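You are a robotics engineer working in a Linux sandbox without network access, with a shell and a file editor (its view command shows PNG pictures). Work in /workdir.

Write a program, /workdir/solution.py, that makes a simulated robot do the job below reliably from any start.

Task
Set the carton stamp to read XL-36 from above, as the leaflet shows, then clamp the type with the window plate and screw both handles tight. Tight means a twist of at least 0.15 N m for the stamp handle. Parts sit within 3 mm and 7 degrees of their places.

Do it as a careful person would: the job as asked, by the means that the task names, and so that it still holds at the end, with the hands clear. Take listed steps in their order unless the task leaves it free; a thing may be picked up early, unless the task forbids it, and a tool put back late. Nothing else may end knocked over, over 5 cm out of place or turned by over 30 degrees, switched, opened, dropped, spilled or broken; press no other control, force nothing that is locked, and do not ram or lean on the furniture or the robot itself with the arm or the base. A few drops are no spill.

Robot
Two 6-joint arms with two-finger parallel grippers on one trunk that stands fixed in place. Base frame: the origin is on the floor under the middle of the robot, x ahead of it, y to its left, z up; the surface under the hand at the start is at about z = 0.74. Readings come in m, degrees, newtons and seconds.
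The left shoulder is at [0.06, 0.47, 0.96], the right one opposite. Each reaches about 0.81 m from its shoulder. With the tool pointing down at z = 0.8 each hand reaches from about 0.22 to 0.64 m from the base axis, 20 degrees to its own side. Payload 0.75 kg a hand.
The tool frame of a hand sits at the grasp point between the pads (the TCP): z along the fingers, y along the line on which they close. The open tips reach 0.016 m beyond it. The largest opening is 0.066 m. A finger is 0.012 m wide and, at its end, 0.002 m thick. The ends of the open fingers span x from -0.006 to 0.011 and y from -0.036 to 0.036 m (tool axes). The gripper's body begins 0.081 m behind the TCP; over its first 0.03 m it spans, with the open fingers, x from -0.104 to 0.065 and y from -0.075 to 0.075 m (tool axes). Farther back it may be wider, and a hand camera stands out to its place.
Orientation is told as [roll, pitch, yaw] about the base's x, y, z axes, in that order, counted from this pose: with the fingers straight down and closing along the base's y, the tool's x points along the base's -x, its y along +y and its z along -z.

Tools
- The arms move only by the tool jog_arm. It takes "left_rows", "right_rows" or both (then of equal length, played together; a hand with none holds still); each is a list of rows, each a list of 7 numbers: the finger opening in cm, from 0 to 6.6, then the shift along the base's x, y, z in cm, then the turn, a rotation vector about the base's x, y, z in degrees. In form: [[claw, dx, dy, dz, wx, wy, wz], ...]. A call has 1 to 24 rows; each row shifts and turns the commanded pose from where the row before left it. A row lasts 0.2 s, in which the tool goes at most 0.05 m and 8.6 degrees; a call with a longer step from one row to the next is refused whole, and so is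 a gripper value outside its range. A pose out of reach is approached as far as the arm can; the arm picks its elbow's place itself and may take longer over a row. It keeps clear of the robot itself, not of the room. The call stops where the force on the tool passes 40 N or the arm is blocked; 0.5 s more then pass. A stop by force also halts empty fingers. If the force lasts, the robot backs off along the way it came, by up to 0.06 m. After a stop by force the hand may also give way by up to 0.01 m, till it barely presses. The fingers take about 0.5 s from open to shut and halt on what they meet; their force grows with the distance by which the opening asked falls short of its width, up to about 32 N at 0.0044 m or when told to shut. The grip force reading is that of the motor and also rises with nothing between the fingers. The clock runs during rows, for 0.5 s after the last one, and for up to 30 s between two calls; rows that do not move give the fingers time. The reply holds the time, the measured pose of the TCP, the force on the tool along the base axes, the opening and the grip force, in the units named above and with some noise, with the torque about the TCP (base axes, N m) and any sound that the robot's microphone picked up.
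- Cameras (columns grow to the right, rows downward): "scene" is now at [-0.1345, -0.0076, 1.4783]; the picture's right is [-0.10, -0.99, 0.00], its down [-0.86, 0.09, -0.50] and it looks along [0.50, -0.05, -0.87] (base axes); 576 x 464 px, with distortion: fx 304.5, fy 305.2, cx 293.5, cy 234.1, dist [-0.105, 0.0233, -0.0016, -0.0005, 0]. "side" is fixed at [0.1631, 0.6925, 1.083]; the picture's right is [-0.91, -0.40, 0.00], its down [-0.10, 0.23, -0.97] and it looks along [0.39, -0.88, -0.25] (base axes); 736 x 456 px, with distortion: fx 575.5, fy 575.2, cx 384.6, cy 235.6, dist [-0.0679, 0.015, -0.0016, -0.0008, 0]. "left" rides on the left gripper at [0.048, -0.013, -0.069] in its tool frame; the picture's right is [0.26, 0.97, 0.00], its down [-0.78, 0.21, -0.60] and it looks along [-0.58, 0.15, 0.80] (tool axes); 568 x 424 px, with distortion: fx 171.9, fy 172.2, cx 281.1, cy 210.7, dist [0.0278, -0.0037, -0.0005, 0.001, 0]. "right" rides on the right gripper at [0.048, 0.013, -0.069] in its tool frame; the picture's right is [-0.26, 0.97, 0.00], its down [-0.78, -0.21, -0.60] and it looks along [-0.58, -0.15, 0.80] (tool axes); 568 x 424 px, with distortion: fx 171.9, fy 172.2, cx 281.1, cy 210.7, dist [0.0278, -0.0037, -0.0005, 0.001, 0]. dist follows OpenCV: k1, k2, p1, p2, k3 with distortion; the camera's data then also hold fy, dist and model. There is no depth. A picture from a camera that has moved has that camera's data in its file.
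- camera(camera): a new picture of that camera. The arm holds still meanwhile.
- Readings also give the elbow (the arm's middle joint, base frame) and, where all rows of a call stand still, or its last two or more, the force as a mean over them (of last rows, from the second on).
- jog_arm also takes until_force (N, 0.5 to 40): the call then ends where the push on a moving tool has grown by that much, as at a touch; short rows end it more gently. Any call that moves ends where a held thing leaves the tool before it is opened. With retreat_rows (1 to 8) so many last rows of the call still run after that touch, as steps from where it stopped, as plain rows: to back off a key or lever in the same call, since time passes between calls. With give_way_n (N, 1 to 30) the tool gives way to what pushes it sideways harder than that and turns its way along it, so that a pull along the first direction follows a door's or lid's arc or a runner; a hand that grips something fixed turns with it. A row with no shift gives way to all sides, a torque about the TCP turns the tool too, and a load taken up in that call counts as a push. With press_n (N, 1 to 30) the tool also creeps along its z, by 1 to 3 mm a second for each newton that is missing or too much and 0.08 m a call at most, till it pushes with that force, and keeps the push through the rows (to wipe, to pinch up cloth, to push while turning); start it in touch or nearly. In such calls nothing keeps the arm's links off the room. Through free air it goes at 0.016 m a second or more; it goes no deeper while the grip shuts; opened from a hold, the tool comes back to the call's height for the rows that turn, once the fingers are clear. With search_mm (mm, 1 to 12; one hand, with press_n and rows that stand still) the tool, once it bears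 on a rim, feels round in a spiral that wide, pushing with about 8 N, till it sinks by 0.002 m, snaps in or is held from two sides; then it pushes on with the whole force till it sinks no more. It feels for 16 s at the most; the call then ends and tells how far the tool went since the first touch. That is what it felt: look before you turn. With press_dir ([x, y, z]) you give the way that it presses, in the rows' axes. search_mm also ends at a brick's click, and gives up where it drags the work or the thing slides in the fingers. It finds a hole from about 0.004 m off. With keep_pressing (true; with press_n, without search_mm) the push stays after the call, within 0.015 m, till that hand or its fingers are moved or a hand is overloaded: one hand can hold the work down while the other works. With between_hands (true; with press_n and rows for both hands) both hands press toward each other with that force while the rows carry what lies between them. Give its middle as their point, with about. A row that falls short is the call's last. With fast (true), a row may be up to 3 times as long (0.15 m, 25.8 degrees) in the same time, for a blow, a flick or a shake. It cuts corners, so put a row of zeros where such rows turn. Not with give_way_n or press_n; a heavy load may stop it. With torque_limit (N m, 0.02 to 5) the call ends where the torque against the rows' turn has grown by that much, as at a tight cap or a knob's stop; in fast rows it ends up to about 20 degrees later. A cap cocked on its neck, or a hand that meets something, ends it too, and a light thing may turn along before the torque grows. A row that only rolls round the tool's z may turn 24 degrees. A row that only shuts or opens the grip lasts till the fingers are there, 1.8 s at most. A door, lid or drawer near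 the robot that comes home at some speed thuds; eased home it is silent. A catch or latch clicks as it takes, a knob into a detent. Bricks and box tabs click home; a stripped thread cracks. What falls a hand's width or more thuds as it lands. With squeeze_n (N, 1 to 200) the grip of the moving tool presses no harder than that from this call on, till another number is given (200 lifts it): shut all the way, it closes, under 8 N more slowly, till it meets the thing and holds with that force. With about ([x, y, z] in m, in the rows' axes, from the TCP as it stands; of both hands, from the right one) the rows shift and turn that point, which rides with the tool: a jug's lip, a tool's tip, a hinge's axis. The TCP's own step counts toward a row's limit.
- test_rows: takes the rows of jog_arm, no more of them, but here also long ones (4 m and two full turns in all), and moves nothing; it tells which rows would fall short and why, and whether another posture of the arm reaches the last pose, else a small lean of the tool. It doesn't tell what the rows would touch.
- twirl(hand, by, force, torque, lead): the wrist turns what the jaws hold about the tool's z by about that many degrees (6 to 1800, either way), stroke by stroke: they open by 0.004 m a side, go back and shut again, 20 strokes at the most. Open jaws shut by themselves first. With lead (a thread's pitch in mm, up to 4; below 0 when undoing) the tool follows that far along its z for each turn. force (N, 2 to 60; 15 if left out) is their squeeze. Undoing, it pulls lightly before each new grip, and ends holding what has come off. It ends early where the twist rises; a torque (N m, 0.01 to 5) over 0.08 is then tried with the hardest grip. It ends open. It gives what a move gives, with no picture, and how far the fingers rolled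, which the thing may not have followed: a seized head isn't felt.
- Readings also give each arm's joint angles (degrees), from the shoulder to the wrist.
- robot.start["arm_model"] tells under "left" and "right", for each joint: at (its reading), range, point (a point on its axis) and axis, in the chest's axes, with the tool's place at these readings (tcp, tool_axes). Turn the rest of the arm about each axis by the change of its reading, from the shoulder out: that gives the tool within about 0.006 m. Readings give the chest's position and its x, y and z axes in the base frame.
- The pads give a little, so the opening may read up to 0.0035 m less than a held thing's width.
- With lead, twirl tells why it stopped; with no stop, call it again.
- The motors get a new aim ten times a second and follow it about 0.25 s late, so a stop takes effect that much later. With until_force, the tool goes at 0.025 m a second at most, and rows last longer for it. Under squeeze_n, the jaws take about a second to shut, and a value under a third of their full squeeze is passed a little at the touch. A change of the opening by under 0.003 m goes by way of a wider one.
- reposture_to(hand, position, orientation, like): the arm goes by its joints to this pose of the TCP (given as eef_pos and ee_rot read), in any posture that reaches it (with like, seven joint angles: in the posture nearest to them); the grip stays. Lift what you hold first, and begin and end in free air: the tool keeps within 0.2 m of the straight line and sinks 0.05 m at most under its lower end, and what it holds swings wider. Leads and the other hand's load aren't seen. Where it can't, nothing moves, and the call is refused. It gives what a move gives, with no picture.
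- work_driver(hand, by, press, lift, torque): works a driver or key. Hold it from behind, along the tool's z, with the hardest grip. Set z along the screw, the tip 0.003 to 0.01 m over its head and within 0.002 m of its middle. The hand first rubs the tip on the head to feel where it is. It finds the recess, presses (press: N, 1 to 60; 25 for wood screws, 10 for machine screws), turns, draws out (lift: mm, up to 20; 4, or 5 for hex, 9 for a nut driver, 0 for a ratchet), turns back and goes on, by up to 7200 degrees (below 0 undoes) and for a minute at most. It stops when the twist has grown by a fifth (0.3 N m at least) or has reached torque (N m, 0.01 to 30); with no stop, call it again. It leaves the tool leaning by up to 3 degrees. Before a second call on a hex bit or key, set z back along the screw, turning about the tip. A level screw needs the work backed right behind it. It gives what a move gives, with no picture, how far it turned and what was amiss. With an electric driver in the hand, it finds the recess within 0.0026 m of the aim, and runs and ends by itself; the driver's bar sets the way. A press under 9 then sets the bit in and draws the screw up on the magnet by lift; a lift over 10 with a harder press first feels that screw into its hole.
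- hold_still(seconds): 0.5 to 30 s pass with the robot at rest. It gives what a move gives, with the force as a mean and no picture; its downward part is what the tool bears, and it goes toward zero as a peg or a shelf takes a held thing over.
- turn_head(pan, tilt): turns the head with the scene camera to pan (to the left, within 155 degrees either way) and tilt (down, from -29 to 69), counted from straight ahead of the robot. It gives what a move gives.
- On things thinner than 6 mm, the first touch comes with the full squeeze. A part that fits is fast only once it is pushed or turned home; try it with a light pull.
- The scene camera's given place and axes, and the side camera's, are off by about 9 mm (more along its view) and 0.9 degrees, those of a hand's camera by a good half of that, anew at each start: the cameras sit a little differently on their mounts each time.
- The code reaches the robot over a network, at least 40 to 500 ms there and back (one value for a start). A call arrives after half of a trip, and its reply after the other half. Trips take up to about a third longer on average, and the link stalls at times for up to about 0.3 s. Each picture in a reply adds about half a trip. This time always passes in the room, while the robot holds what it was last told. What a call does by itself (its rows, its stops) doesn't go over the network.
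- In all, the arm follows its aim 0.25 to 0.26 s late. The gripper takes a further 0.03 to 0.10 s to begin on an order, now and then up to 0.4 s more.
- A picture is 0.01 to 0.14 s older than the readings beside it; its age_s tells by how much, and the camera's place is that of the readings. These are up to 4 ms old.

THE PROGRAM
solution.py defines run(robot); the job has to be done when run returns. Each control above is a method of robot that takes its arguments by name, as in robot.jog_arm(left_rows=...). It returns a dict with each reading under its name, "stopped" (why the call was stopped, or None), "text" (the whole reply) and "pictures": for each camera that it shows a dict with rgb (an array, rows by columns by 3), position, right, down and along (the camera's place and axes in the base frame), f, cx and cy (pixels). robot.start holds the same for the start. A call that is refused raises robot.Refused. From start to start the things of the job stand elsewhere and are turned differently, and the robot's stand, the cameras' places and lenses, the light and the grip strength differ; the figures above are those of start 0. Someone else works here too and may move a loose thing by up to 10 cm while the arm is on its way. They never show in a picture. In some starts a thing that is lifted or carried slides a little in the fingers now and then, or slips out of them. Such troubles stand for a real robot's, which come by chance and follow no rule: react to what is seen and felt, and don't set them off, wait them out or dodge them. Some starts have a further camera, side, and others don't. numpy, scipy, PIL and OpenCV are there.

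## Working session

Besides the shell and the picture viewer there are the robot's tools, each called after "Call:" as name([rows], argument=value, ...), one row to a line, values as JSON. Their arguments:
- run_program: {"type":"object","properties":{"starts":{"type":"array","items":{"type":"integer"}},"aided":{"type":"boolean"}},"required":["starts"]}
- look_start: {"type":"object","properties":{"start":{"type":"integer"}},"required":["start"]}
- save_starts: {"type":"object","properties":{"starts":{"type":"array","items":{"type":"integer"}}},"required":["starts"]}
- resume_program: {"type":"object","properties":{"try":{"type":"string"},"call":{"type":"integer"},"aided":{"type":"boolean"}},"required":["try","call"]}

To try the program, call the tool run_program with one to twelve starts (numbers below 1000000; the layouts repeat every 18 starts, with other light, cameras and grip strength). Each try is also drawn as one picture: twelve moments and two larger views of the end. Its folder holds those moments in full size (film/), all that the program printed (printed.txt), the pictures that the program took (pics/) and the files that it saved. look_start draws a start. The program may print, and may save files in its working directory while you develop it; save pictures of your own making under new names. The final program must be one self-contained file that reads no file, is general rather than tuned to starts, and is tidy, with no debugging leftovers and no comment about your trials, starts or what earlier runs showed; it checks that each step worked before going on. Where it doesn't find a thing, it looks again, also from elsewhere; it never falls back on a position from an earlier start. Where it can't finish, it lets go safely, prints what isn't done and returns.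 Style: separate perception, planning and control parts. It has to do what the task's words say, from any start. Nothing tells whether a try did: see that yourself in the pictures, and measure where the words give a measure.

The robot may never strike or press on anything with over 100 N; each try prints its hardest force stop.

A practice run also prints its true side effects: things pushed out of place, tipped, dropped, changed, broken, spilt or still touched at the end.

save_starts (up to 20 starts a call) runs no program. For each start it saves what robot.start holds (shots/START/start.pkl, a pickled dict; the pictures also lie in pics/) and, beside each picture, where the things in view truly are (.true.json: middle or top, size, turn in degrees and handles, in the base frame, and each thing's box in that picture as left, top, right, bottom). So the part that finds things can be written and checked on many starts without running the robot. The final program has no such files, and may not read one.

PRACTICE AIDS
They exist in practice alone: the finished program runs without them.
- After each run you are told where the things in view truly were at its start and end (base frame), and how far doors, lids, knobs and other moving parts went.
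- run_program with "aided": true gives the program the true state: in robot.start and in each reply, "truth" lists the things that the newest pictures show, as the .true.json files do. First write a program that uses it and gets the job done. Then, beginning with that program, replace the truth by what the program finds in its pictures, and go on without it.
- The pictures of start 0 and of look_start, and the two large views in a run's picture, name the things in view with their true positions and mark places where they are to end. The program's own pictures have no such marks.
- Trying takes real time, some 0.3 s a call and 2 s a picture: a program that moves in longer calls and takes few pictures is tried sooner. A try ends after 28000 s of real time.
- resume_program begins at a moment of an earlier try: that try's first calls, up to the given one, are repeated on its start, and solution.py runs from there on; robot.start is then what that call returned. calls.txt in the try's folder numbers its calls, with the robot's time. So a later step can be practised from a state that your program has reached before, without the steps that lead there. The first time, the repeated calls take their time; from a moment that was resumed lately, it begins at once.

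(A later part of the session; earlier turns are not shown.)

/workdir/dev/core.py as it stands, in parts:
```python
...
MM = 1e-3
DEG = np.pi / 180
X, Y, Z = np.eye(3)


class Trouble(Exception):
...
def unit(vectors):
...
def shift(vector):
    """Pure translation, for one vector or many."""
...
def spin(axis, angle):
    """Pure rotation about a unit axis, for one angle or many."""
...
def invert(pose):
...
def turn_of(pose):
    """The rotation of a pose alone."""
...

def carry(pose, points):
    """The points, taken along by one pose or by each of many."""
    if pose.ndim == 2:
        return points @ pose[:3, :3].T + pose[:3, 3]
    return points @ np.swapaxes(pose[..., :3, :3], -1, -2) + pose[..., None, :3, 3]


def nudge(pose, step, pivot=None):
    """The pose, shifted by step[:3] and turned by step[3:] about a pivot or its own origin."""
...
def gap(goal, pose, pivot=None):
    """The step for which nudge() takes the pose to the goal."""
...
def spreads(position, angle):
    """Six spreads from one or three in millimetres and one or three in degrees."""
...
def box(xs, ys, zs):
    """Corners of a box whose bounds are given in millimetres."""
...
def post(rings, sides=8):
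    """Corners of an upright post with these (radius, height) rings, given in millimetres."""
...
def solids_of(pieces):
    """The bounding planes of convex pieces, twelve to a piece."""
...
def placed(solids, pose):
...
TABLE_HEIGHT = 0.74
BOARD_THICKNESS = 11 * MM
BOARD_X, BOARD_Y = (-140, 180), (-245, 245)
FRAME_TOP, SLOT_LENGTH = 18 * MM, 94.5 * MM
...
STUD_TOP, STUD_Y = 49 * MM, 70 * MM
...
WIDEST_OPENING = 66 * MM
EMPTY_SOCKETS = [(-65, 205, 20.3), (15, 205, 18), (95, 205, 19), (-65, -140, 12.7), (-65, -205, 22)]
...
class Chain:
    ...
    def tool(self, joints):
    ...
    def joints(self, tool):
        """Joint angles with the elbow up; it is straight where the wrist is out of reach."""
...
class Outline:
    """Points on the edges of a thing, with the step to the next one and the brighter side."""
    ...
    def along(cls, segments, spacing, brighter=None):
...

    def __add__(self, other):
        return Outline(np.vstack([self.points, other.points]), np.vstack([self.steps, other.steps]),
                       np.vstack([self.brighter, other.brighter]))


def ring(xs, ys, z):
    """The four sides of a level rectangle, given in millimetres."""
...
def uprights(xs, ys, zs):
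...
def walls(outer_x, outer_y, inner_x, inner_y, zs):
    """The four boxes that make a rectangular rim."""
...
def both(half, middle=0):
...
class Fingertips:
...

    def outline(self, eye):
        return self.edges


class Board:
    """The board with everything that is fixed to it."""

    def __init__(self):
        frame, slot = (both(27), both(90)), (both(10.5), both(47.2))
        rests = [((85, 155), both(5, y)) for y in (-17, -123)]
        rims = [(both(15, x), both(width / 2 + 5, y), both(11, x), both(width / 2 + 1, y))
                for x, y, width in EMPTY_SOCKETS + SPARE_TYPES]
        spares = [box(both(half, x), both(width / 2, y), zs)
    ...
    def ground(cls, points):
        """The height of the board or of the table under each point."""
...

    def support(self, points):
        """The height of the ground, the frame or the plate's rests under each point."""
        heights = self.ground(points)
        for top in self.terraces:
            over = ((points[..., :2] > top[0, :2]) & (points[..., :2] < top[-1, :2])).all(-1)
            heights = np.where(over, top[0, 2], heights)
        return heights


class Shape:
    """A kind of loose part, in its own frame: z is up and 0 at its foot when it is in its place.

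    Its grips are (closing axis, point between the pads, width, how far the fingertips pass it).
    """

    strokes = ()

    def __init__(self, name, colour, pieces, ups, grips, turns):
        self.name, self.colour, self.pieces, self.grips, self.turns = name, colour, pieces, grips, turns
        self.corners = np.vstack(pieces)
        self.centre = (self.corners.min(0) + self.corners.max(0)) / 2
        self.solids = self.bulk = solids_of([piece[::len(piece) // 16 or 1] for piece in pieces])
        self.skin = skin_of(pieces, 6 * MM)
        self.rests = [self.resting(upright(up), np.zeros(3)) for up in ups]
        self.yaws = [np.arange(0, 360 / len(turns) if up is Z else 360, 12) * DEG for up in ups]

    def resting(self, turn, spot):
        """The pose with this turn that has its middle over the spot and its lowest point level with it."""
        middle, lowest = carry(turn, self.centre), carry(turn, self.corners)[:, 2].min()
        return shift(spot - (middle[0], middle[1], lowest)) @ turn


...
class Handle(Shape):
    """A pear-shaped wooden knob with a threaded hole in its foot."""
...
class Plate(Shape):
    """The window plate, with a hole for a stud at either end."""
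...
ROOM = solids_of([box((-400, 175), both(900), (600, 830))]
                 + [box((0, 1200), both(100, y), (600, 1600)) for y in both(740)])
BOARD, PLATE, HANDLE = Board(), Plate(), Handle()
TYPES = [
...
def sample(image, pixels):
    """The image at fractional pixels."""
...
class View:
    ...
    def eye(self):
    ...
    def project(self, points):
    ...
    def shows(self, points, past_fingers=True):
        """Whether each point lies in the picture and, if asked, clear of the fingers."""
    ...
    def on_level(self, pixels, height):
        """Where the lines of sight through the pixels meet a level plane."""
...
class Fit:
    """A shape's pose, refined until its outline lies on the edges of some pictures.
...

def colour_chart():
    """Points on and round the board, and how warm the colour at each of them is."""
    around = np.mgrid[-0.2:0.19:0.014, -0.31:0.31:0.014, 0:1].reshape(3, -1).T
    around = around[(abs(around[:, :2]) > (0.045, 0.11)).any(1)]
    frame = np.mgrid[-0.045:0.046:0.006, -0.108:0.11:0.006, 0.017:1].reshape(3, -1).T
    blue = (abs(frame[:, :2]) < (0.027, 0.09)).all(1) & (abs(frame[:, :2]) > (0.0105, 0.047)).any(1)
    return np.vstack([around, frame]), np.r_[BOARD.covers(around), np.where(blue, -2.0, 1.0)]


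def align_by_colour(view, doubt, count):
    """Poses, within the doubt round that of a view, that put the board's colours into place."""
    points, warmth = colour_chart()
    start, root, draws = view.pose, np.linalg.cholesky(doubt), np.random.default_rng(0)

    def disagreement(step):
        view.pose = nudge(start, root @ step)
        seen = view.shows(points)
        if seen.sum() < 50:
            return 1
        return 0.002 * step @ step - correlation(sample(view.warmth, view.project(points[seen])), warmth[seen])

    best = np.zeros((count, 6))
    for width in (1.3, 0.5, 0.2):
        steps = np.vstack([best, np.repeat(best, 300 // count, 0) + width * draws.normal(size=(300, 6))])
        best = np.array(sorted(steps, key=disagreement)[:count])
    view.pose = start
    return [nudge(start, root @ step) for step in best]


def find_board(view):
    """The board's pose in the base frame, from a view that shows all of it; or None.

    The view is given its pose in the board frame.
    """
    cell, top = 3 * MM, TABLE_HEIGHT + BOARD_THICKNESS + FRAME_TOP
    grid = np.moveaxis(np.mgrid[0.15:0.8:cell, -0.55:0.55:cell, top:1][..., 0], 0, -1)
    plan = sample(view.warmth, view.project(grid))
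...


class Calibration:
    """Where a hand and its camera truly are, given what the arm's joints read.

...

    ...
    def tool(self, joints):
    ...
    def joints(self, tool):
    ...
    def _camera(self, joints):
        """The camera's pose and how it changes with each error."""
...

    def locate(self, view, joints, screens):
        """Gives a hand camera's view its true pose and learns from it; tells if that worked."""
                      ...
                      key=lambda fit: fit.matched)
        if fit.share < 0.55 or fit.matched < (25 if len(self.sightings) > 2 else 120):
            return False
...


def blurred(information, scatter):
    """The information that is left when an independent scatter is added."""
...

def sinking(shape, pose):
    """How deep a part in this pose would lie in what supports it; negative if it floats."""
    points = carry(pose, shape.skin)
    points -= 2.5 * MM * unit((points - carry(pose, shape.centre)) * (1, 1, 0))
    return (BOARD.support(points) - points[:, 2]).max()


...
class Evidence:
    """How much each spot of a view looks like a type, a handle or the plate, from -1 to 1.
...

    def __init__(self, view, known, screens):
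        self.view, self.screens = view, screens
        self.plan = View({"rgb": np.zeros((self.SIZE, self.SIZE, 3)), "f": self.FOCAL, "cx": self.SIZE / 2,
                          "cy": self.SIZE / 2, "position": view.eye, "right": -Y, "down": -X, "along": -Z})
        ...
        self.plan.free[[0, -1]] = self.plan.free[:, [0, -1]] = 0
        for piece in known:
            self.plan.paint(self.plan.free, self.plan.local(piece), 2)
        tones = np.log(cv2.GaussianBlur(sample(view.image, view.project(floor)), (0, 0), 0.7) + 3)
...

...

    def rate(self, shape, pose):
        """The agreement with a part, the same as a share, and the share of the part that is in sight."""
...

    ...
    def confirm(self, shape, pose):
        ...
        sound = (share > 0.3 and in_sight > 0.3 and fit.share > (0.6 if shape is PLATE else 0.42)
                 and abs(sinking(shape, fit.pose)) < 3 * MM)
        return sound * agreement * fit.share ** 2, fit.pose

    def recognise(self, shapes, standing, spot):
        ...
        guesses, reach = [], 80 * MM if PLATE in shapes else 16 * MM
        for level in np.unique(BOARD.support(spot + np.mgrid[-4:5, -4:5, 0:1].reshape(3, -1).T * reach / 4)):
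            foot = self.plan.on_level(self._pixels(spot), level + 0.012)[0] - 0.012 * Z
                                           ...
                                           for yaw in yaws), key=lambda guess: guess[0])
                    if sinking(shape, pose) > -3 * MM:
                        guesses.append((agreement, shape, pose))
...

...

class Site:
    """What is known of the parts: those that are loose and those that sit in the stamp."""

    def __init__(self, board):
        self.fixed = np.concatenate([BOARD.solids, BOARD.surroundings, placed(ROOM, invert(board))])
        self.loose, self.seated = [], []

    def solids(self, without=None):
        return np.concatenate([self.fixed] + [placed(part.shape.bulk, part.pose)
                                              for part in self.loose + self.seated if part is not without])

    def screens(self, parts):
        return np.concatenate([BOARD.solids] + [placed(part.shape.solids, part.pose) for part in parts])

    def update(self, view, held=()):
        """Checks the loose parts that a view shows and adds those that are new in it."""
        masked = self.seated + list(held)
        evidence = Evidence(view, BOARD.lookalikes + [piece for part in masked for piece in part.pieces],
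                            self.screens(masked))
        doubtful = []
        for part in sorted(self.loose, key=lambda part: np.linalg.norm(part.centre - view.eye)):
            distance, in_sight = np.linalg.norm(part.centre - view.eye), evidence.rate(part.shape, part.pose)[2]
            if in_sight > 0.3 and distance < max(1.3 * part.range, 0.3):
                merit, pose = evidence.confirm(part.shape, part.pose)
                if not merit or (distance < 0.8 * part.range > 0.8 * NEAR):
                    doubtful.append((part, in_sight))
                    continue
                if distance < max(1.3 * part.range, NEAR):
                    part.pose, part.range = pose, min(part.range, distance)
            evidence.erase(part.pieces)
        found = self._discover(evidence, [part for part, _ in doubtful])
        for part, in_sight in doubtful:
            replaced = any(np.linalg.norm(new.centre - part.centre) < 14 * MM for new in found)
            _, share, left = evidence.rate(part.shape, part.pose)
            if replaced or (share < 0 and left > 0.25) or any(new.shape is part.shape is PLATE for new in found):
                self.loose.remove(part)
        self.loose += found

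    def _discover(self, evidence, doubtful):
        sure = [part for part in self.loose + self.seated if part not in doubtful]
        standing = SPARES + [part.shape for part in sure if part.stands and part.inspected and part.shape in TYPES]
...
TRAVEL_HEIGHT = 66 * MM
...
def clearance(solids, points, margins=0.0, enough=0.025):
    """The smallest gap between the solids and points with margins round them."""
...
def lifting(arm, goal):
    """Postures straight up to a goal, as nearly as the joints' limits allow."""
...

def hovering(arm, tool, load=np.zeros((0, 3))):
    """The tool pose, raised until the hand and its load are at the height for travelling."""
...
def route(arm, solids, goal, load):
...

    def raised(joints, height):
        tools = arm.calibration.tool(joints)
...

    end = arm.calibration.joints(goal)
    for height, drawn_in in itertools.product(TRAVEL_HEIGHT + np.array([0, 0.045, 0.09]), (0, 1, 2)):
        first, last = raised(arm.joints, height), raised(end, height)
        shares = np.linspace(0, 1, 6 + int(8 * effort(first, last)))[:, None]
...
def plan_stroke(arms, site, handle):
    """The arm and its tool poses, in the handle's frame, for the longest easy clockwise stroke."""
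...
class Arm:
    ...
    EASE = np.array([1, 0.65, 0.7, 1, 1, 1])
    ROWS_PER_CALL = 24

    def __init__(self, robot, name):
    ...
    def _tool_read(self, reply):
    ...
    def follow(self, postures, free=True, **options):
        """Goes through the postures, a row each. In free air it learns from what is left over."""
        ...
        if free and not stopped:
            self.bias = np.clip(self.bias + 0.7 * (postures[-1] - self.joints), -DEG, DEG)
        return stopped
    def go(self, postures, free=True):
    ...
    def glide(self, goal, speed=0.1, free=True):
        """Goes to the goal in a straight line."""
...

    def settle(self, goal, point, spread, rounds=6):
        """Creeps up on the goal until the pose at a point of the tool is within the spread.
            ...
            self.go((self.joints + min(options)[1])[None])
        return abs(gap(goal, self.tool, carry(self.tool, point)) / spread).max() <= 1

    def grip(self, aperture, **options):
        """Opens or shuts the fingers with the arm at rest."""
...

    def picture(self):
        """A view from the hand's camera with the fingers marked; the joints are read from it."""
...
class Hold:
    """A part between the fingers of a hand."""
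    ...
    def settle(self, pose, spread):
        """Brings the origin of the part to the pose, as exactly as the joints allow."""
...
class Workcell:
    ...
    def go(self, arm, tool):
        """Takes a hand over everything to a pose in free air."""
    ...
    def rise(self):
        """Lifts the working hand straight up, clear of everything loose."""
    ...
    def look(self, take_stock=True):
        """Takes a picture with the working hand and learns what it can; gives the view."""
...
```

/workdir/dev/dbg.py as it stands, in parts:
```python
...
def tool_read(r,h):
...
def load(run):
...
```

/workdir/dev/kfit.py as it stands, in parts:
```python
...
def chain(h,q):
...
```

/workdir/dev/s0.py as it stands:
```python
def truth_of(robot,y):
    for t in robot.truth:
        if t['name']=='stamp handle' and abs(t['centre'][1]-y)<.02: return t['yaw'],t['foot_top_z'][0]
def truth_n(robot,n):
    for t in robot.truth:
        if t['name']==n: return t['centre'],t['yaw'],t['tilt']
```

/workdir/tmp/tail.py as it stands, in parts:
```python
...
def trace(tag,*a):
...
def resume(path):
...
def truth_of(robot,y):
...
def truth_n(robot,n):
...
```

```bash
cd /workdir; python - <<'E'
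import sys; sys.path.insert(0,'/workdir/dev')
from dbg import *
st,log=load('023')
keys=set(log[0][2]); print(keys-set(st))
for i,(n,k,r) in enumerate(log):
    if n=='jog_arm' and i>66 and ('torque_limit' in k or k['right_rows'][0][0]==0 or (i and 'torque_limit' in log[i-1][1])):
        R=np.array(k['right_rows'])
        print(i+1,len(R),'T' if 'torque_limit' in k else ' ',round(r['time'],1),'w',r['right_width'],'F',r['right_finger_force'],'tq',r['right_torque'],'f',r['right_ft_force'],r['right_eef_pos'],r['right_ee_rot'],r['stopped'] or '', [l for l in r['text'].splitlines() if not l.startswith(('left','right','chest','head','time'))] if i>85 else '')
E
```

```text
{"right joints allow a turn about the tool's z of"}
69 1   1064.2 w 0.03 F 22.0 tq [-0.05, -0.01, 0.0] f [3.8, 2.7, 2.0] [0.5198, -0.1852, 0.8278] [-0.6, 1.6, 83.2]  
70 24 T 1071.4 w 0.03 F 22.3 tq [-0.05, 0.25, 0.01] f [15.6, 10.5, -4.7] [0.5226, -0.1884, 0.8274] [-2.2, 0.1, 17.5]  
71 20 T 1076.2 w 0.03 F 22.9 tq [0.33, -0.3, 0.03] f [-0.7, 0.5, -5.4] [0.5222, -0.1928, 0.8272] [-1.4, -1.7, -36.6]  
72 1   1077.4 w 0.044 F 0.0 tq [0.18, -0.14, -0.03] f [-3.5, -1.9, -4.3] [0.5218, -0.1931, 0.8276] [-1.6, -1.7, -37.0]  
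78 1   1089.5 w 0.03 F 21.8 tq [-0.23, -0.02, 0.09] f [5.8, 3.1, 3.9] [0.5181, -0.0486, 0.8259] [-1.2, -28.0, 103.5]  
79 24 T 1098.3 w 0.03 F 22.1 tq [0.23, -0.12, 0.07] f [-8.8, -9.6, -0.3] [0.519, -0.0471, 0.8285] [-3.1, -29.9, 39.1]  
80 20 T 1104.7 w 0.03 F 21.5 tq [0.32, 0.0, 0.18] f [-12.8, -18.7, -1.1] [0.5213, -0.0476, 0.8315] [-2.6, -31.5, -15.9]  
81 1   1105.9 w 0.044 F 0.0 tq [0.11, -0.16, 0.13] f [-9.3, -11.9, -1.3] [0.5196, -0.0473, 0.8294] [-2.6, -31.4, -15.8]  
88 1   1120.3 w 0.03 F 22.2 tq [-0.2, 0.04, 0.02] f [3.9, 2.4, 3.5] [0.5201, -0.1848, 0.828] [-0.8, 1.5, 82.8]  []
89 24 T 1128.3 w 0.03 F 22.0 tq [0.18, 0.09, 0.23] f [10.1, 6.9, -6.2] [0.523, -0.188, 0.8276] [-1.9, 0.2, 18.7]  []
90 20 T 1132.4 w 0.03 F 21.9 tq [0.2, -0.26, -0.15] f [-8.2, -4.0, -2.0] [0.5225, -0.1903, 0.8275] [-2.0, -0.7, -8.0] stopped in row 11 (right hand): the torque grew by the amount asked; the commanded pose is now the measured one ['stopped in row 11 (right hand): the torque grew by the amount asked; the commanded pose is now the measured one']
91 1   1133.6 w 0.044 F 0.0 tq [-0.07, -0.03, 0.0] f [-2.7, -2.6, -0.6] [0.5222, -0.1898, 0.8276] [-1.9, -0.5, -6.9]  []
97 1   1145.3 w 0.03 F 22.1 tq [0.28, -0.32, -0.21] f [-19.1, -13.2, 0.8] [0.5182, -0.0488, 0.826] [-1.2, -28.1, 103.4]  []
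98 24 T 1154.9 w 0.0302 F 21.8 tq [0.21, 0.02, 0.4] f [-8.8, -9.4, 0.6] [0.5179, -0.0475, 0.829] [-4.2, -29.8, 40.9]  []
99 20 T 1161.1 w 0.0305 F 21.6 tq [-0.19, 0.24, -0.08] f [2.0, 6.9, 2.8] [0.5183, -0.0463, 0.8316] [-2.8, -31.4, -15.6]  []
100 1   1162.3 w 0.0445 F 0.0 tq [-0.09, 0.18, -0.1] f [7.2, 10.4, 0.8] [0.5193, -0.0455, 0.8317] [-2.0, -31.6, -16.5]  []
106 1   1175.4 w 0.03 F 21.5 tq [0.14, -0.28, -0.01] f [-7.0, -2.9, -0.1] [0.5198, -0.1849, 0.8285] [-0.3, 2.2, 82.8]  []
107 24 T 1183.8 w 0.03 F 22.2 tq [0.09, -0.26, 0.4] f [6.9, 4.3, -6.4] [0.5216, -0.1876, 0.8276] [-2.0, 0.6, 19.5]  []
108 20 T 1188.7 w 0.0285 F 21.9 tq [-0.08, 0.21, 0.06] f [16.9, 8.2, -1.7] [0.5259, -0.1983, 0.8284] [-1.4, -1.6, -37.5]  []
109 1   1190.1 w 0.0435 F 0.1 tq [-0.18, 0.17, 0.02] f [16.9, 10.1, -3.1] [0.5226, -0.1934, 0.8275] [-1.3, -1.6, -37.3]  []
117 1   1205.4 w 0.0302 F 22.2 tq [0.22, -0.32, -0.18] f [-16.7, -10.1, 0.1] [0.5187, -0.0498, 0.8271] [-1.0, -28.1, 103.3]  []
118 24 T 1213.8 w 0.03 F 21.8 tq [0.23, -0.08, 0.12] f [-11.2, -11.0, 0.6] [0.5189, -0.0463, 0.831] [-3.3, -29.8, 39.3]  []
119 20 T 1215.3 w 0.03 F 21.6 tq [-0.24, 0.0, -0.16] f [-3.8, -4.2, 0.6] [0.519, -0.0464, 0.8314] [-3.5, -29.8, 33.7] stopped in row 3 (right hand): the torque grew by the amount asked; the commanded pose is now the measured one ['stopped in row 3 (right hand): the torque grew by the amount asked; the commanded pose is now the measured one']
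120 1   1216.6 w 0.044 F 0.0 tq [0.03, -0.05, -0.01] f [2.6, 2.4, -0.1] [0.52, -0.046, 0.8321] [-3.6, -30.1, 34.0]  []
127 1   1228.9 w 0.03 F 22.3 tq [-0.01, 0.01, 0.08] f [-0.1, 0.3, 1.2] [0.5193, -0.1839, 0.828] [-0.5, 2.3, 83.2]  []
128 24 T 1236.2 w 0.0285 F 17.8 tq [0.08, -0.31, 0.02] f [4.7, 5.0, -4.7] [0.5226, -0.1864, 0.8278] [-1.7, -0.2, 17.6]  []
129 20 T 1237.9 w 0.0 F 16.9 tq [0.23, -0.17, -0.04] f [-10.3, -5.5, -1.3] [0.526, -0.191, 0.8314] [-1.8, -0.5, 8.5] stopped in row 5 (right hand): the held thing left the tool; the commanded pose is now the measured one ['stopped in row 5 (right hand): the held thing left the tool; the commanded pose is now the measured one']
130 1   1239.1 w 0.044 F 0.1 tq [0.17, -0.12, -0.01] f [-1.4, -0.6, -0.7] [0.5265, -0.1907, 0.831] [-1.7, -0.7, 8.6]  []
```

```bash
cd /workdir; python - <<'E'
import sys; sys.path.insert(0,'/workdir/dev')
from dbg import *
for run in ('021','022','023'):
    st,log=load(run); out=[]
    for i,(n,k,r) in enumerate(log):
        if n=='jog_arm' and 'right_rows' in k:
            R=np.array(k['right_rows']); T=tool_read(r,'right')
            if R[0,0]==0 or R[:,6].sum()>50:
                out.append('%d%s%s%.2f'%(i+1,'g' if len(R)==1 else 'b' if R[0,0] else 's','/' if T[2,2]>-.95 else '|',-(T[:3,2]@r['right_torque'])))
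    print(run,' '.join(out))
import glob
for f in sorted(glob.glob('/workdir/runs/0*/log.pkl')):
    try: st,log=load(f.split('/')[3]+'/')
    except Exception as e: continue
    F=[max(r.get('right_finger_force',0),r.get('left_finger_force',0)) for n,k,r in log]
    if F and max(F)>5: print(f.split('/')[3],max(F),end='; ')
E
```

```text
021 1b|-0.01 2b|0.01 7g|-0.01 8s|0.06 9s|0.07 12b|-0.02 13b|-0.03 14g|-0.07 15s|0.08 16s|0.04 19b|0.03 20b|-0.01 21g|0.02 22s|0.04 23s|0.04 26b|-0.01 27b|0.02 28g|-0.05 29s|0.02 30s|0.07 33b|-0.03 34b|0.02 35g|-0.06 36s|0.01 37s|0.00 40b|-0.06 41b|-0.01 42g|0.01 43s|0.03 44s|0.05 47b|-0.01 48b|-0.01 49g|0.00 50s|0.02 51s|0.03 54b|0.03 55b|-0.02 56g|-0.01 57s|0.03 58s|0.07 61b|-0.04 62b|-0.06 63g|0.05 64s|-0.06
022 3b|0.01 9g/-0.03 10s/-0.05 13b/0.03 14g/-0.04 15s/0.04 18b/0.02 19g/0.01 20s/0.06 23b/0.01 24g/-0.04 25s/-0.07 28b/-0.02 29g/-0.05 30s/-0.11 33b/-0.03 34g/-0.01 35s/-0.03 38b/0.03 39g/0.01 40s/0.01 43b/-0.05 44g/-0.07 45s/-0.02 48b/-0.03 49g/0.05 50s/-0.06 53b/-0.05 54g/0.05 55s/-0.02 58b/-0.04 59g/0.05 60s/-0.06 63b/-0.01 64g/0.02 65s/-0.07 68b/0.02 69g/0.08 70s/-0.09 74b|-0.01 79g|0.07 80s|0.05 81s|0.06 84b|-0.03 85b|0.00 86g|-0.04 87s|0.07 88s|0.04 91b|-0.03 92b|-0.01 93g|0.06 94s|0.05 95s|0.10 98b|-0.03 99b|0.01 100g|-0.03 101s|0.04 102s|0.03 105b|-0.03 106b|0.02 107g|-0.00 108s|0.05 109s|0.07 112b|-0.01 113b|-0.03 114g|-0.01 115s|0.02 121b|0.02 126b/0.06
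023 1b/0.04 5g/0.10 6s/-0.02 7s/-0.03 11b|0.02 13g|-0.01 14s|0.06 15s|-0.05 19b/0.05 22g/-0.02 23s/-0.03 24s/0.00 28b|0.01 31g|-0.01 32s|0.04 33s|0.07 37b/0.01 42g/-0.03 43s/-0.10 44s/-0.02 48b|0.00 50g|0.01 51s|0.05 52s|0.08 56b/0.04 60g/-0.01 61s/-0.11 62s/-0.06 66b|-0.05 69g|0.00 70s|0.02 71s|0.02 75b/0.04 78g/0.07 79s/-0.00 80s/-0.00 84b|-0.01 88g|0.02 89s|0.23 90s|-0.16 94b/0.02 97g/-0.01 98s/0.25 99s/0.07 103b|0.00 106g|-0.02 107s|0.39 108s|0.07 112b/0.04 117g/0.01 118s/0.03 119s/-0.03 127g|0.08 128s|0.01 129s|-0.05
014_start0 32.7; 015_start0 32.5; 016_start0 32.4; 018_start2 22.7; 019_start2 22.7; 020_start2 22.1; 021_start2 22.6; 022_start2 22.8; 023_start2 22.9; 
```

```bash
cd /workdir
ls runs/023_start2 | grep state | tr '\n' ' '
cat > dev/s3.py <<'E'
def main(robot):
    job=resume('/workdir/runs/023_start2/state_74.pkl'); cell=job.cell
    plans=[plan_stroke(cell.arms,cell.site,h) for h in job.handles]
    for i in (1,0,0,1):
        h=job.handles[i]; y=(STUD_Y,-STUD_Y)[i]
        arm,stroke=plans[i]; m=len(stroke)//2; stroke=stroke[m-13:m+14]
        arm.aperture=44*MM
        cell.go(arm,hovering(arm,h.pose@stroke[0]))
        arm.glide(h.pose@stroke[0],0.04); arm.settle(h.pose@stroke[0],Hold.PADS,spreads(1,1.5),2)
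        arm.grip(0); t0=arm.tool
        P=arm.calibration.joints(h.pose@stroke); out=[]; high=0
        for p in P[1:]:
            stopped=arm.follow(p[None],free=False); r=arm.reply
            tq=-arm.tool[:3,2]@r[arm.name+'_torque']
            out.append('%.0f:%.2f%s'%(-gap(arm.tool,t0)[5]/DEG,tq,'' if abs(arm.opening-.0303)<.0006 else '(w%.1f)'%(arm.opening/MM)))
            high+=tq>.28 or high>0
            if stopped or high>5: break
        trace('stroke',i,stopped,' '.join(out))
        arm.grip(44*MM); cell.rise()
        cell.look(False); trace('truth',truth_of(robot,y-.12),truth_n(robot,'stamp frame'),truth_n(robot,'window plate'))
E
cat dev/t.py dev/s0.py dev/s3.py > tmp/tail.py; python build.py tmp/tail.py
```

```text
state_10.pkl state_102.pkl state_111.pkl state_122.pkl state_132.pkl state_18.pkl state_27.pkl state_36.pkl state_47.pkl state_55.pkl state_65.pkl state_74.pkl state_83.pkl state_93.pkl 
```

Call:
resume_program(try="023_start2", call=443, aided=true)

```text
start 2: the program ran to its end; ended at 1309 s after 135 calls; force stops 0; side effects: stamp handle0 is still touched; picture: runs/024_start2/film.png
truly, at the start (base frame, m): letter x type middle [0.389, -0.068, 0.767], turned 73.0 degrees; letter l type middle [0.415, -0.145, 0.767], turned 13.0 degrees; dash type middle [0.357, -0.116, 0.756], turned -45.0 degrees; figure three type middle [0.658, 0.15, 0.756], turned 171.0 degrees; figure six type middle [0.385, 0.15, 0.756], turned -85.0 degrees; window plate middle [0.64, -0.19, 0.763], turned -90.0 degrees; stamp handle middle [0.383, 0.009, 0.775], turned 72.0 degrees; stamp handle middle [0.393, -0.235, 0.775], turned -10.0 degrees; figure two type middle [0.455, 0.02, 0.767], turned -90.0 degrees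; figure four type middle [0.535, 0.02, 0.767], turned -90.0 degrees; letter m type middle [0.615, 0.02, 0.767], turned -90.0 degrees; stamp frame middle [0.52, -0.12, 0.775], turned -90.0 degrees; stamp board middle [0.54, -0.12, 0.75], turned -90.0 degrees
truly, at the end (base frame, m): letter x type middle [0.482, -0.105, 0.773], turned -77.0 degrees; letter l type middle [0.487, -0.124, 0.773], turned -77.0 degrees; dash type middle [0.49, -0.139, 0.773], turned 103.0 degrees; figure three type middle [0.494, -0.155, 0.773], turned -77.0 degrees; figure six type middle [0.499, -0.174, 0.773], turned -77.0 degrees; window plate middle [0.487, -0.14, 0.79], turned -77.0 degrees; stamp handle middle [0.496, -0.21, 0.816], turned -38.0 degrees; stamp handle middle [0.463, -0.074, 0.817], turned -108.0 degrees; stamp frame middle [0.488, -0.14, 0.781], turned -77.0 degrees; stamp board middle [0.541, -0.12, 0.75], turned -90.0 degrees; figure four type middle [0.536, 0.02, 0.767], turned -90.0 degrees; figure two type middle [0.456, 0.021, 0.767], turned -90.0 degrees; letter m type middle [0.616, 0.02, 0.767], turned -90.0 degrees; stamp leaflet middle [0.819, -0.119, 0.873], turned -91.0 degrees
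calls 135 sim 1308.5 real 453 mishaps []
```

```bash
cd /workdir; grep -v " look " runs/024_start2/trace.txt | cut -c1-500
```

```text
  29  1130 stroke 1 None 5:0.11 9:0.10 14:0.08 19:0.10 25:0.03 29:0.04 34:0.11 40:0.03 45:0.07 50:0.02 55:0.07 59:0.13 65:0.11 69:0.11 74:0.15 79:0.10 84:0.22 89:0.23 94:0.20 99:0.24 104:0.30 108:0.32 113:0.34 118:0.35 123:0.39 127:0.45
  32  1134 truth (-52.0, 0.787) ([0.518, -0.119, 0.775], -91.0, 0) ([0.519, -0.119, 0.785], -91.0, 0)
  63  1188 stroke 0 None 5:0.06 10:0.05 14:0.09 20:0.04 25:0.05 30:0.07 34:0.05 40:-0.01 45:0.01 50:0.03 54:0.06 59:0.07 65:0.01 69:0.05 74:0.08 79:0.11 84:0.10 89:0.10 94:0.14 99:0.18 104:0.27 109:0.27 114:0.21 119:0.30 124:0.29 129:0.25
  66  1192 truth (-123.0, 0.788) ([0.517, -0.119, 0.775], -90.0, 0) ([0.518, -0.118, 0.785], -91.0, 0)
  98  1248 stroke 0 None 5:-0.04(w0.0) 10:-0.05(w0.0) 15:0.04(w0.0) 20:0.09(w0.0) 25:-0.03(w0.0) 30:-0.04(w0.0) 35:-0.07(w0.0) 40:-0.08(w0.0) 45:-0.03(w0.0) 50:-0.03(w0.0) 55:-0.07(w0.0) 60:-0.06(w0.0) 65:0.01(w0.0) 70:-0.06(w0.0) 75:-0.06(w0.0) 80:-0.07(w0.0) 85:-0.07(w0.0) 91:0.08(w0.0) 95:0.02(w0.0) 101:-0.01(w0.0) 105:0.02(w0.0) 111:0.03(w0.0) 116:-0.02(w0.0) 121:-0.00(w0.0) 126:-0.00(w0.0) 131:0.03(w0.0)
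 101  1251 truth None ([0.495, -0.137, 0.775], -76.0, 0) ([0.496, -0.137, 0.785], -76.0, 0)
 132  1305 stroke 1 None 5:0.02(w0.0) 10:-0.06(w0.0) 15:0.05(w0.0) 20:0.06(w0.0) 25:0.01(w0.0) 30:0.02(w0.0) 35:0.05(w0.0) 40:0.05(w0.0) 45:0.05(w0.0) 50:0.05(w0.0) 55:0.02(w0.0) 60:0.03(w0.0) 65:0.01(w0.0) 70:-0.02(w0.0) 75:-0.02(w0.0) 81:0.02(w0.0) 85:0.02(w0.0) 91:0.05(w0.0) 95:-0.01(w0.0) 101:0.03(w0.0) 105:0.02(w0.0) 110:-0.01(w0.0) 116:-0.03(w0.0) 121:-0.02(w0.0) 125:0.02(w0.0) 131:0.02(w0.0)
 135  1308 truth (-38.0, 0.787) ([0.488, -0.14, 0.781], -77.0, 14) ([0.487, -0.14, 0.79], -77.0, 14)
```

```bash
cd /workdir
python - <<'E'
import sys; sys.path.insert(0,'/workdir/dev')
from dbg import *
st,log=load('019')
for i in list(range(70,79))+list(range(95,104)):
    n,k,r=log[i]
    if n=='jog_arm':
        R=np.array(k['right_rows']); print(i+1,len(R),R[:,1:].sum(0)*[10,10,10,1,1,1],np.array(r['right_eef_pos'])*1000,np.delete(r['right_joint angles'],2))
E
```

```text
71 6 [ -0.67  -2.8  -16.19  -0.66  -0.22  -0.22] [512.9 -52.5 841.4] [  45.8   54.    46.6  -10.5   67.3 -148.9]
73 4 [ 1.1   0.98 -0.67  0.04 -0.38  0.91] [514.7 -51.9 839.2] [  45.8   54.3   46.4  -10.9   66.8 -149.4]
74 4 [-1.57  0.81  0.55  0.39 -0.96 -5.71] [513.9 -49.9 839.8] [  46.5   54.3   46.5  -12.6   66.7 -142.8]
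75 4 [-0.16 -0.36 -0.3  -0.37  0.08  1.01] [514.2 -50.4 839.7] [  46.5   54.3   46.6  -12.8   66.7 -143.2]
76 4 [-0.81  0.35  0.47  0.05 -0.47 -1.98] [512.7 -50.4 839.8] [  46.9   54.3   46.6  -13.8   67.1 -141.1]
77 4 [ 0.79  0.96  0.24  0.32 -0.27 -0.19] [512.6 -49.9 839.7] [  46.9   54.3   46.6  -13.7   67.  -140.7]
78 4 [ 0.38 -0.05  0.11 -0.01 -0.12 -0.04] [513.3 -50.3 840. ] [  46.9   54.3   46.6  -14.    66.9 -140.5]
79 7 [ 1.34 -1.11 -7.13  0.06  1.74  6.34] [514.  -50.6 832.6] [  45.9   54.5   47.4  -10.9   65.4 -148.4]
96 6 [ -1.44  -0.8  -15.12   0.4    0.37   0.16] [ 519.6 -193.4  844.1] [ 31.6  44.3  63.1  -1.6  73.2 119.1]
98 4 [ 0.17 -2.   -0.96 -0.4  -0.08 -0.32] [ 520.4 -194.6  842. ] [ 31.5  44.3  63.5  -1.7  72.6 119.3]
99 4 [ 0.02 -0.05 -0.38  0.01  0.02  0.28] [ 520.2 -194.8  841.6] [ 31.5  44.3  63.6  -1.7  72.5 119.3]
100 4 [ 2.2   1.32  3.95  0.21 -0.35  0.16] [ 520.4 -195.5  842.4] [ 31.5  44.3  63.4  -1.9  72.8 119.3]
101 4 [-0.37  1.27  0.57  0.34  0.15  0.03] [ 521.7 -194.1  846.5] [ 31.5  44.3  62.6  -1.8  73.6 119.2]
102 4 [-0.54 -0.2  -2.23 -0.22  0.37  0.5 ] [ 520.4 -193.8  844.6] [ 31.5  44.5  62.5  -1.3  73.8 118.5]
103 4 [ 1.5  -0.79 -0.9  -0.22 -0.34  0.4 ] [ 523.  -193.5  844.4] [ 31.4  44.5  62.5  -1.6  73.1 118.1]
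104 8 [ -4.52  -0.96 -11.26  -0.4    0.31  -1.04] [ 520.3 -195.1  835.1] [ 31.6  44.6  64.2  -2.   71.4 119.3]
```

```bash
cd /workdir; python - <<'E'
def edit(p,*pairs):
    s=open(p).read()
    for a,b in pairs:
        assert s.count(a)==1,(p,a,s.count(a))
        s=s.replace(a,b)
    open(p,'w').write(s)
import inspect
open('/workdir/dev/ed.py','w').write('''def edit(p,*pairs):
    p='/workdir/src/'+p+'.py' if '/' not in p else p
    s=open(p).read()
    for a,b in pairs:
        if isinstance(a,tuple):
            i=s.index(a[0]); assert s.count(a[0])==1,(p,a[0],s.count(a[0])); j=len(s) if a[1] is None else s.index(a[1],i); s=s[:i]+b+s[j:]
        else:
            assert s.count(a)==1,(p,a,s.count(a)); s=s.replace(a,b)
    open(p,'w').write(s)
''')
E
python - <<'E'
import sys; sys.path.insert(0,'/workdir/dev')
from ed import edit
edit('a_base',
('''def carry(pose, points):''','''def levelled(pose):
    """The pose with its yaw and its place in the plane z = 0 alone."""
    return shift(pose[:3, 3] * (1, 1, 0)) @ spin(Z, np.arctan2(pose[1, 0], pose[0, 0]))


def carry(pose, points):'''),
('''X, Y, Z = np.eye(3)
''','''X, Y, Z = np.eye(3)
NO_POINTS = np.zeros((0, 3))
'''))
edit('b_models',
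('''    def __add__(self, other):''','''    def carried(self, pose):
        return Outline(carry(pose, self.points), self.steps @ pose[:3, :3].T, self.brighter @ pose[:3, :3].T)

    def __add__(self, other):'''),
(('class Board:','    def outline(self, eye):\n        return self.edges\n\n    @staticmethod\n    def covers'),'''def rim_edges(sides, outside, spacing):
    """The outline of a rectangle round the origin, brighter outside it (1), inside (-1) or either (0)."""
    return Outline.along(sides, spacing, [outside * unit((start + end) * (1, 1, 0)) for start, end in sides])


class Frame:
    """The blue frame of the stamp, with its slot and its two studs. It stands loose on the board."""

    OUTER, SLOT = (both(27), both(90)), (both(10.5), both(47.2))

    def __init__(self):
        self.pieces = (walls(*self.OUTER, *self.SLOT, (0, 18))
                       + [post([(3.2, 18), (3.2, 49)]) + y * Y for y in both(STUD_Y)])
        self.solids = self.bulk = solids_of(self.pieces)
        self.mouth = box(*self.SLOT, [18])
        self.edges = (rim_edges(ring(*self.OUTER, 18), 0, 3 * MM) + rim_edges(ring(*self.OUTER, 0), 1, 3 * MM)
                      + rim_edges(ring(*self.SLOT, 18), 1, 3 * MM)
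                      + rim_edges(uprights(*self.OUTER, (0, 18)), 0, 3 * MM))

    def outline(self, eye):
        return self.edges

    @classmethod
    def covers(cls, points, with_slot=True):
        """Whether each point, given in the frame's own axes, is over it."""
        outer, slot = ((abs(points[..., :2]) < np.array(sides)[:, 1] * MM).all(-1) for sides in (cls.OUTER, cls.SLOT))
        return outer if with_slot else outer & ~slot


class Board:
    """The board with everything that is fixed to it."""

    def __init__(self):
        rests = [((85, 155), both(5, y)) for y in (-17, -123)]
        rims = [(both(15, x), both(width / 2 + 5, y), both(11, x), both(width / 2 + 1, y))
                for x, y, width in EMPTY_SOCKETS + SPARE_TYPES]
        spares = [box(both(half, x), both(width / 2, y), zs)
                  for x, y, width in SPARE_TYPES for half, zs in ((10, (0, 18)), (16, (18, 32)))]
        sides = [np.vstack([side, np.array(side) - BOARD_THICKNESS * Z]) for side in ring(BOARD_X, BOARD_Y, 0)]
        leaflet = np.vstack([box((192, 420), both(255), [-11]), box((322, 420), both(255), [270])])
        self.rests = [box(*rest, (0, 10)) for rest in rests]
        self.lookalikes = spares + [leaflet]
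        self.wooden = sides + [box(*rim[:2], (0, 8.3)) for rim in rims] + self.rests
        self.solids = self.bulk = solids_of([box(BOARD_X, BOARD_Y, (-30, 0))] + self.rests + spares
                                            + [piece for rim in rims for piece in walls(*rim, (0, 8.3))])
        self.surroundings = solids_of([leaflet, box(both(900), both(900), (-90, -11))])
        wooden = ([side for rest in rests for side in ring(*rest, 10)]
                  + [side for rim in rims for side in ring(*rim[2:], 8.3) + ring(*rim[:2], 8.3)])
        self.edges = Outline.along(wooden, 5 * MM) + rim_edges(ring(BOARD_X, BOARD_Y, 0), -1, 5 * MM)

'''),
(('    def support(self, points):','class Shape:'),'''
class Landmarks:
    """The board together with the frame in a given pose on it."""

    def __init__(self, frame):
        self.frame = frame
        self.solids = np.concatenate([BOARD.solids, placed(FRAME.solids, frame)])
        self.edges = BOARD.edges + FRAME.edges.carried(frame)

    def outline(self, eye):
        return self.edges

    def support(self, points):
        """The height of the ground, the frame or the plate's rests under each point."""
        heights = np.where(FRAME.covers(carry(invert(self.frame), points)), FRAME_TOP, BOARD.ground(points))
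        for rest in BOARD.rests:
            over = ((points[..., :2] > rest[0, :2]) & (points[..., :2] < rest[-1, :2])).all(-1)
            heights = np.where(over, rest[-1, 2], heights)
        return heights

    def colour_chart(self):
        """Points on and round the board, and how warm the colour at each of them is."""
        around = np.mgrid[-0.2:0.19:0.014, -0.31:0.31:0.014, 0:1].reshape(3, -1).T
        around = around[(abs(carry(invert(self.frame), around)[:, :2]) > (0.045, 0.11)).any(1)]
        close = np.mgrid[-0.045:0.046:0.006, -0.108:0.11:0.006, 0.017:1].reshape(3, -1).T
        return (np.vstack([around, carry(self.frame, close)]),
                np.r_[BOARD.covers(around), np.where(FRAME.covers(close, with_slot=False), -2.0, 1.0)])


'''),
('BOARD, PLATE, HANDLE = Board(), Plate(), Handle()','BOARD, FRAME, PLATE, HANDLE = Board(), Frame(), Plate(), Handle()'))
edit('c_vision',
(('def colour_chart():','    start, root, draws'),'''def align_by_colour(view, landmarks, doubt, count):
    """Poses, within the doubt round that of a view, that put the board's colours into place."""
    points, warmth = landmarks.colour_chart()
'''),
(('def find_board(view):','class Calibration:'),'''def spot_frame(view, xs, ys, height):
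    """The level pose, within these bounds and at this height, that fits the frame's blue best."""
    cell = 3 * MM
    grid = np.moveaxis(np.mgrid[slice(*xs, cell), slice(*ys, cell), height + FRAME_TOP:1][..., 0], 0, -1)
    shown = view.shows(grid)
    plan = sample(view.warmth, view.project(grid))
    plan = np.where(shown, plan, plan[shown].mean() if shown.any() else 0).astype(np.float32)
    patch = np.moveaxis(np.mgrid[-36:37, -36:37, 0:1][..., 0], 0, -1) * cell
    finds = []
    for yaw in np.arange(-75, 76, 3) * DEG:
        blue = FRAME.covers(carry(spin(Z, -yaw), patch), with_slot=False)
        scores = cv2.matchTemplate(plan, -blue.astype(np.float32), cv2.TM_CCOEFF)
        row, column = np.unravel_index(scores.argmax(), scores.shape)
        finds.append((scores.max() / blue.sum(), yaw, tuple(grid[row + 36, column + 36])))
    _, yaw, middle = max(finds)
    return shift(middle - FRAME_TOP * Z) @ spin(Z, yaw)


def find_board(view):
    """The board's pose in the base frame, from a view that shows all of it; or None."""
    height = TABLE_HEIGHT + BOARD_THICKNESS
    guess = spot_frame(view, (0.15, 0.8), both(0.55), height)
    fit = Fit(Landmarks(np.eye(4)), guess, [view], spreads(15, (1, 1, 3)), (4, 3, 2, 1.5))
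    if fit.share < 0.3 or fit.matched < 50:
        return None
    middle = view.on_level(view.project(fit.pose[:3, 3]), height)[0]
    return shift(middle) @ turn_of(levelled(fit.pose))


'''),
(('    def locate(self, view, joints, screens):','        if fit.share < 0.55'),'''    def _expect(self, view, joints):
        """Gives a view the pose that the joints tell; returns the doubt about it."""
        view.pose, slope = self._camera(joints)
        return 2 * slope @ self.covariance @ slope.T + np.diag(spreads(1, 0.2) ** 2)

    def glance(self, view, joints, screens):
        """Gives a hand camera's view a pose that does not rest on where the frame is."""
        fit = Fit(BOARD, np.eye(4), [view], self._expect(view, joints) / 4, (3, 2, 1.5), screens, view.eye)
        if fit.share > 0.5:
            view.pose = invert(fit.pose) @ view.pose

    def locate(self, view, joints, landmarks, screens):
        """Gives a hand camera's view its true pose and learns from it; tells if that worked."""
        doubt = self._expect(view, joints)
        camera = view.pose
        fit = Fit(landmarks, np.eye(4), [view], doubt, (3, 3, 2, 1.5), screens, view.eye)
        if len(self.sightings) < 3 or (fit.share < 0.65 and fit.expected > 200):
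            doubt = doubt + np.diag(spreads(4, 1) ** 2)
            fit = max([fit] + [Fit(landmarks, camera @ invert(guess), [view], 2 * doubt, (6, 4, 3, 3, 2, 1.5),
                                   screens, view.eye, np.eye(4))
                               for guess in [camera] + align_by_colour(view, landmarks, doubt, 10)],
                      key=lambda fit: fit.matched)
'''))
edit('d_parts',
('''def sinking(shape, pose):
    """How deep a part in this pose would lie in what supports it; negative if it floats."""
    points = carry(pose, shape.skin)
    points -= 2.5 * MM * unit((points - carry(pose, shape.centre)) * (1, 1, 0))
    return (BOARD.support(points) - points[:, 2]).max()
''','''def screens_of(parts):
    """The solids with which these parts hide what is behind them."""
    return np.concatenate([np.zeros((0, 12, 4))] + [placed(part.shape.solids, part.pose) for part in parts])
'''),
('''    def __init__(self, view, known, screens):
        self.view, self.screens = view, screens
''','''    def __init__(self, view, landmarks, known):
        self.view, self.landmarks = view, landmarks
        self.screens = np.concatenate([landmarks.solids, screens_of(known)])
'''),
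('''        for piece in known:
''','''        for piece in BOARD.lookalikes + [carry(landmarks.frame, FRAME.mouth)] + [
                piece for part in known for piece in part.pieces]:
'''),
('''    def rate(self, shape, pose):''','''    def _sinking(self, shape, pose):
        """How deep a part in this pose would lie in what supports it; negative if it floats."""
        points = carry(pose, shape.skin)
        points -= 2.5 * MM * unit((points - carry(pose, shape.centre)) * (1, 1, 0))
        return (self.landmarks.support(points) - points[:, 2]).max()

    def rate(self, shape, pose):'''),
('abs(sinking(shape, fit.pose))','abs(self._sinking(shape, fit.pose))'),
('if sinking(shape, pose) >','if self._sinking(shape, pose) >'),
('np.unique(BOARD.support(spot + np.mgrid[-4:5, -4:5, 0:1].reshape(3, -1).T * reach / 4))','np.unique(self.landmarks.support(spot + np.mgrid[-4:5, -4:5, 0:1].reshape(3, -1).T * reach / 4))'),
(('class Site:','        doubtful = []'),'''class Site:
    """What is known of the frame, of the parts that sit in it and of those that are loose."""

    def __init__(self, board):
        self.room = np.concatenate([BOARD.surroundings, placed(ROOM, invert(board))])
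        self.landmarks = Landmarks(np.eye(4))
        self.loose, self.seated = [], []

    @property
    def frame(self):
        return self.landmarks.frame

    def solids(self, without=None):
        return np.concatenate([self.room, self.landmarks.solids] + [
            placed(part.shape.bulk, part.pose) for part in self.loose + self.seated if part is not without])

    def screens(self, parts):
        return np.concatenate([self.landmarks.solids, screens_of(parts)])

    def track_frame(self, view, held):
        """Follows the frame, and all that sits in it, where a view shows that it has moved."""
        def fit_from(pose):
            riders = placed(screens_of(self.seated), pose @ invert(self.frame))
            return Fit(FRAME, pose, [view], spreads((3, 3, 0.1), (0.05, 0.05, 2)), (4, 3, 2, 1.5),
                       np.concatenate([BOARD.solids, riders, screens_of(self.loose + held)]))

        fit = fit_from(self.frame)
        if fit.share < 0.6 and fit.expected > 60:
            guesses = [nudge(self.frame, step * spreads(7, 5) * sign) for step in np.eye(6)[[0, 1, 5]] for sign in (1, -1)]
            fit = max(map(fit_from, guesses + [spot_frame(view, both(0.28), both(0.33), 0)]),
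                      key=lambda fit: fit.matched)
        step = gap(fit.pose, self.frame)
        trace("frame", "%.2f/%d" % (fit.share, fit.matched), step[[0, 1, 5]] / (MM, MM, DEG), step @ blurred(fit.information, spreads(0.25, 0.15)) @ step)
        if fit.share > 0.6 and fit.matched > 40 and step @ blurred(fit.information, spreads(0.25, 0.15)) @ step > 9:
            for part in self.seated:
                part.pose = levelled(fit.pose) @ invert(self.frame) @ part.pose
            self.landmarks = Landmarks(levelled(fit.pose))

    def update(self, view, held=()):
        """Checks the loose parts that a view shows and adds those that are new in it."""
        evidence = Evidence(view, self.landmarks, self.seated + list(held))
'''))
edit('e_motion',
(('def hovering(','    def raised('),'''def hovering(arm, site, tool, load=NO_POINTS):
    """The tool pose, raised until the hand and its load can travel: over the stamp and all loose parts."""
    points = carry(tool, np.vstack([arm.hand.skin(0), arm.hand.skin(WIDEST_OPENING), load]))
    lift, stamp = max(TRAVEL_HEIGHT - points[:, 2].min(), 0), screens_of(site.seated)
    while clearance(stamp, points + lift * Z) < 14 * MM:
        lift += 4 * MM
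    return shift(lift * Z) @ tool


def route(arm, site, goal, load):
    """Postures that lift the hand and its load (points in the tool frame), cross over, go down."""
    skin, solids = np.vstack([arm.hand.skin(0), arm.hand.skin(WIDEST_OPENING), load]), site.solids()

'''),
('''    end = arm.calibration.joints(goal)
''','''    start = lifting(arm, hovering(arm, site, arm.tool, load))[-1]
    end = arm.calibration.joints(hovering(arm, site, goal, load))
'''),
('raised(arm.joints, height), raised(end, height)','raised(start, height), raised(end, height)'))
edit('g_control',
('postures[-1] - self.joints), -DEG, DEG)','postures[-1] - self.joints), -2 * DEG, 2 * DEG)'),
(('    def settle(self, goal, point, spread, rounds=6):','            slope = '),'''    def settle(self, goal, point, spread, rounds=8):
        """Creeps up on the goal until the pose at a point of the tool is about within the spread.

        The stiffer joints move only when that is worth their uncertainty.
        """
        for tolerance in 1.15 ** np.arange(rounds):
            miss = gap(goal, self.tool, carry(self.tool, point)) / spread
            if abs(miss).max() <= tolerance:
                return
'''),
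('''        return abs(gap(goal, self.tool, carry(self.tool, point)) / spread).max() <= 1
''',''),
('''    def picture(self):''','''    def twist(self, before):
        """The clockwise twist about the vertical that the hand gives, having come from a posture."""
        roll = -self._tool_read(self.reply)[:3, 2] @ self.reply[f"{self.name}_torque"]
        rolled = np.clip(self.chain.sign * (self.joints - before)[5] / DEG, -1, 1)
        return (roll - self.ROLL_FRICTION * rolled) / -self.tool[2, 2]

    def picture(self):'''),
('''    ROWS_PER_CALL = 24
''','''    ROLL_FRICTION = 0.05
    ROWS_PER_CALL = 24
'''))
E
grep -n "BOARD\.\|hovering\|route(" src/f_planner.py src/h_workcell.py src/i_job.py
```

```text
src/f_planner.py:36:    return (extremes[..., 2] - BOARD.ground(extremes) - hand.margins[hand.extremes]).min(-1)
src/f_planner.py:66:    spots[:, 2] = BOARD.ground(spots)
src/f_planner.py:71:             if (BOARD.ground(spot + patch) == spot[2]).all() and clearance(others, spot + patch) > 4 * MM]
src/h_workcell.py:76:        arm.travel(route(arm, self.site.solids(), tool, self._load()), 0.15 if self.hold else 0.25)
src/h_workcell.py:81:        arm.go(paced(arm.chain, lifting(arm, hovering(arm, arm.tool, self._load())), 0.08))
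src/h_workcell.py:145:        self.go(arm, hovering(arm, tool))
src/h_workcell.py:172:        self.go(hold.arm, hovering(hold.arm, pose @ hold.grasp, self._load()))
src/h_workcell.py:199:            others = np.concatenate([BOARD.solids[:0]] + [placed(part.shape.bulk, part.pose) for part in self.site.loose])
```

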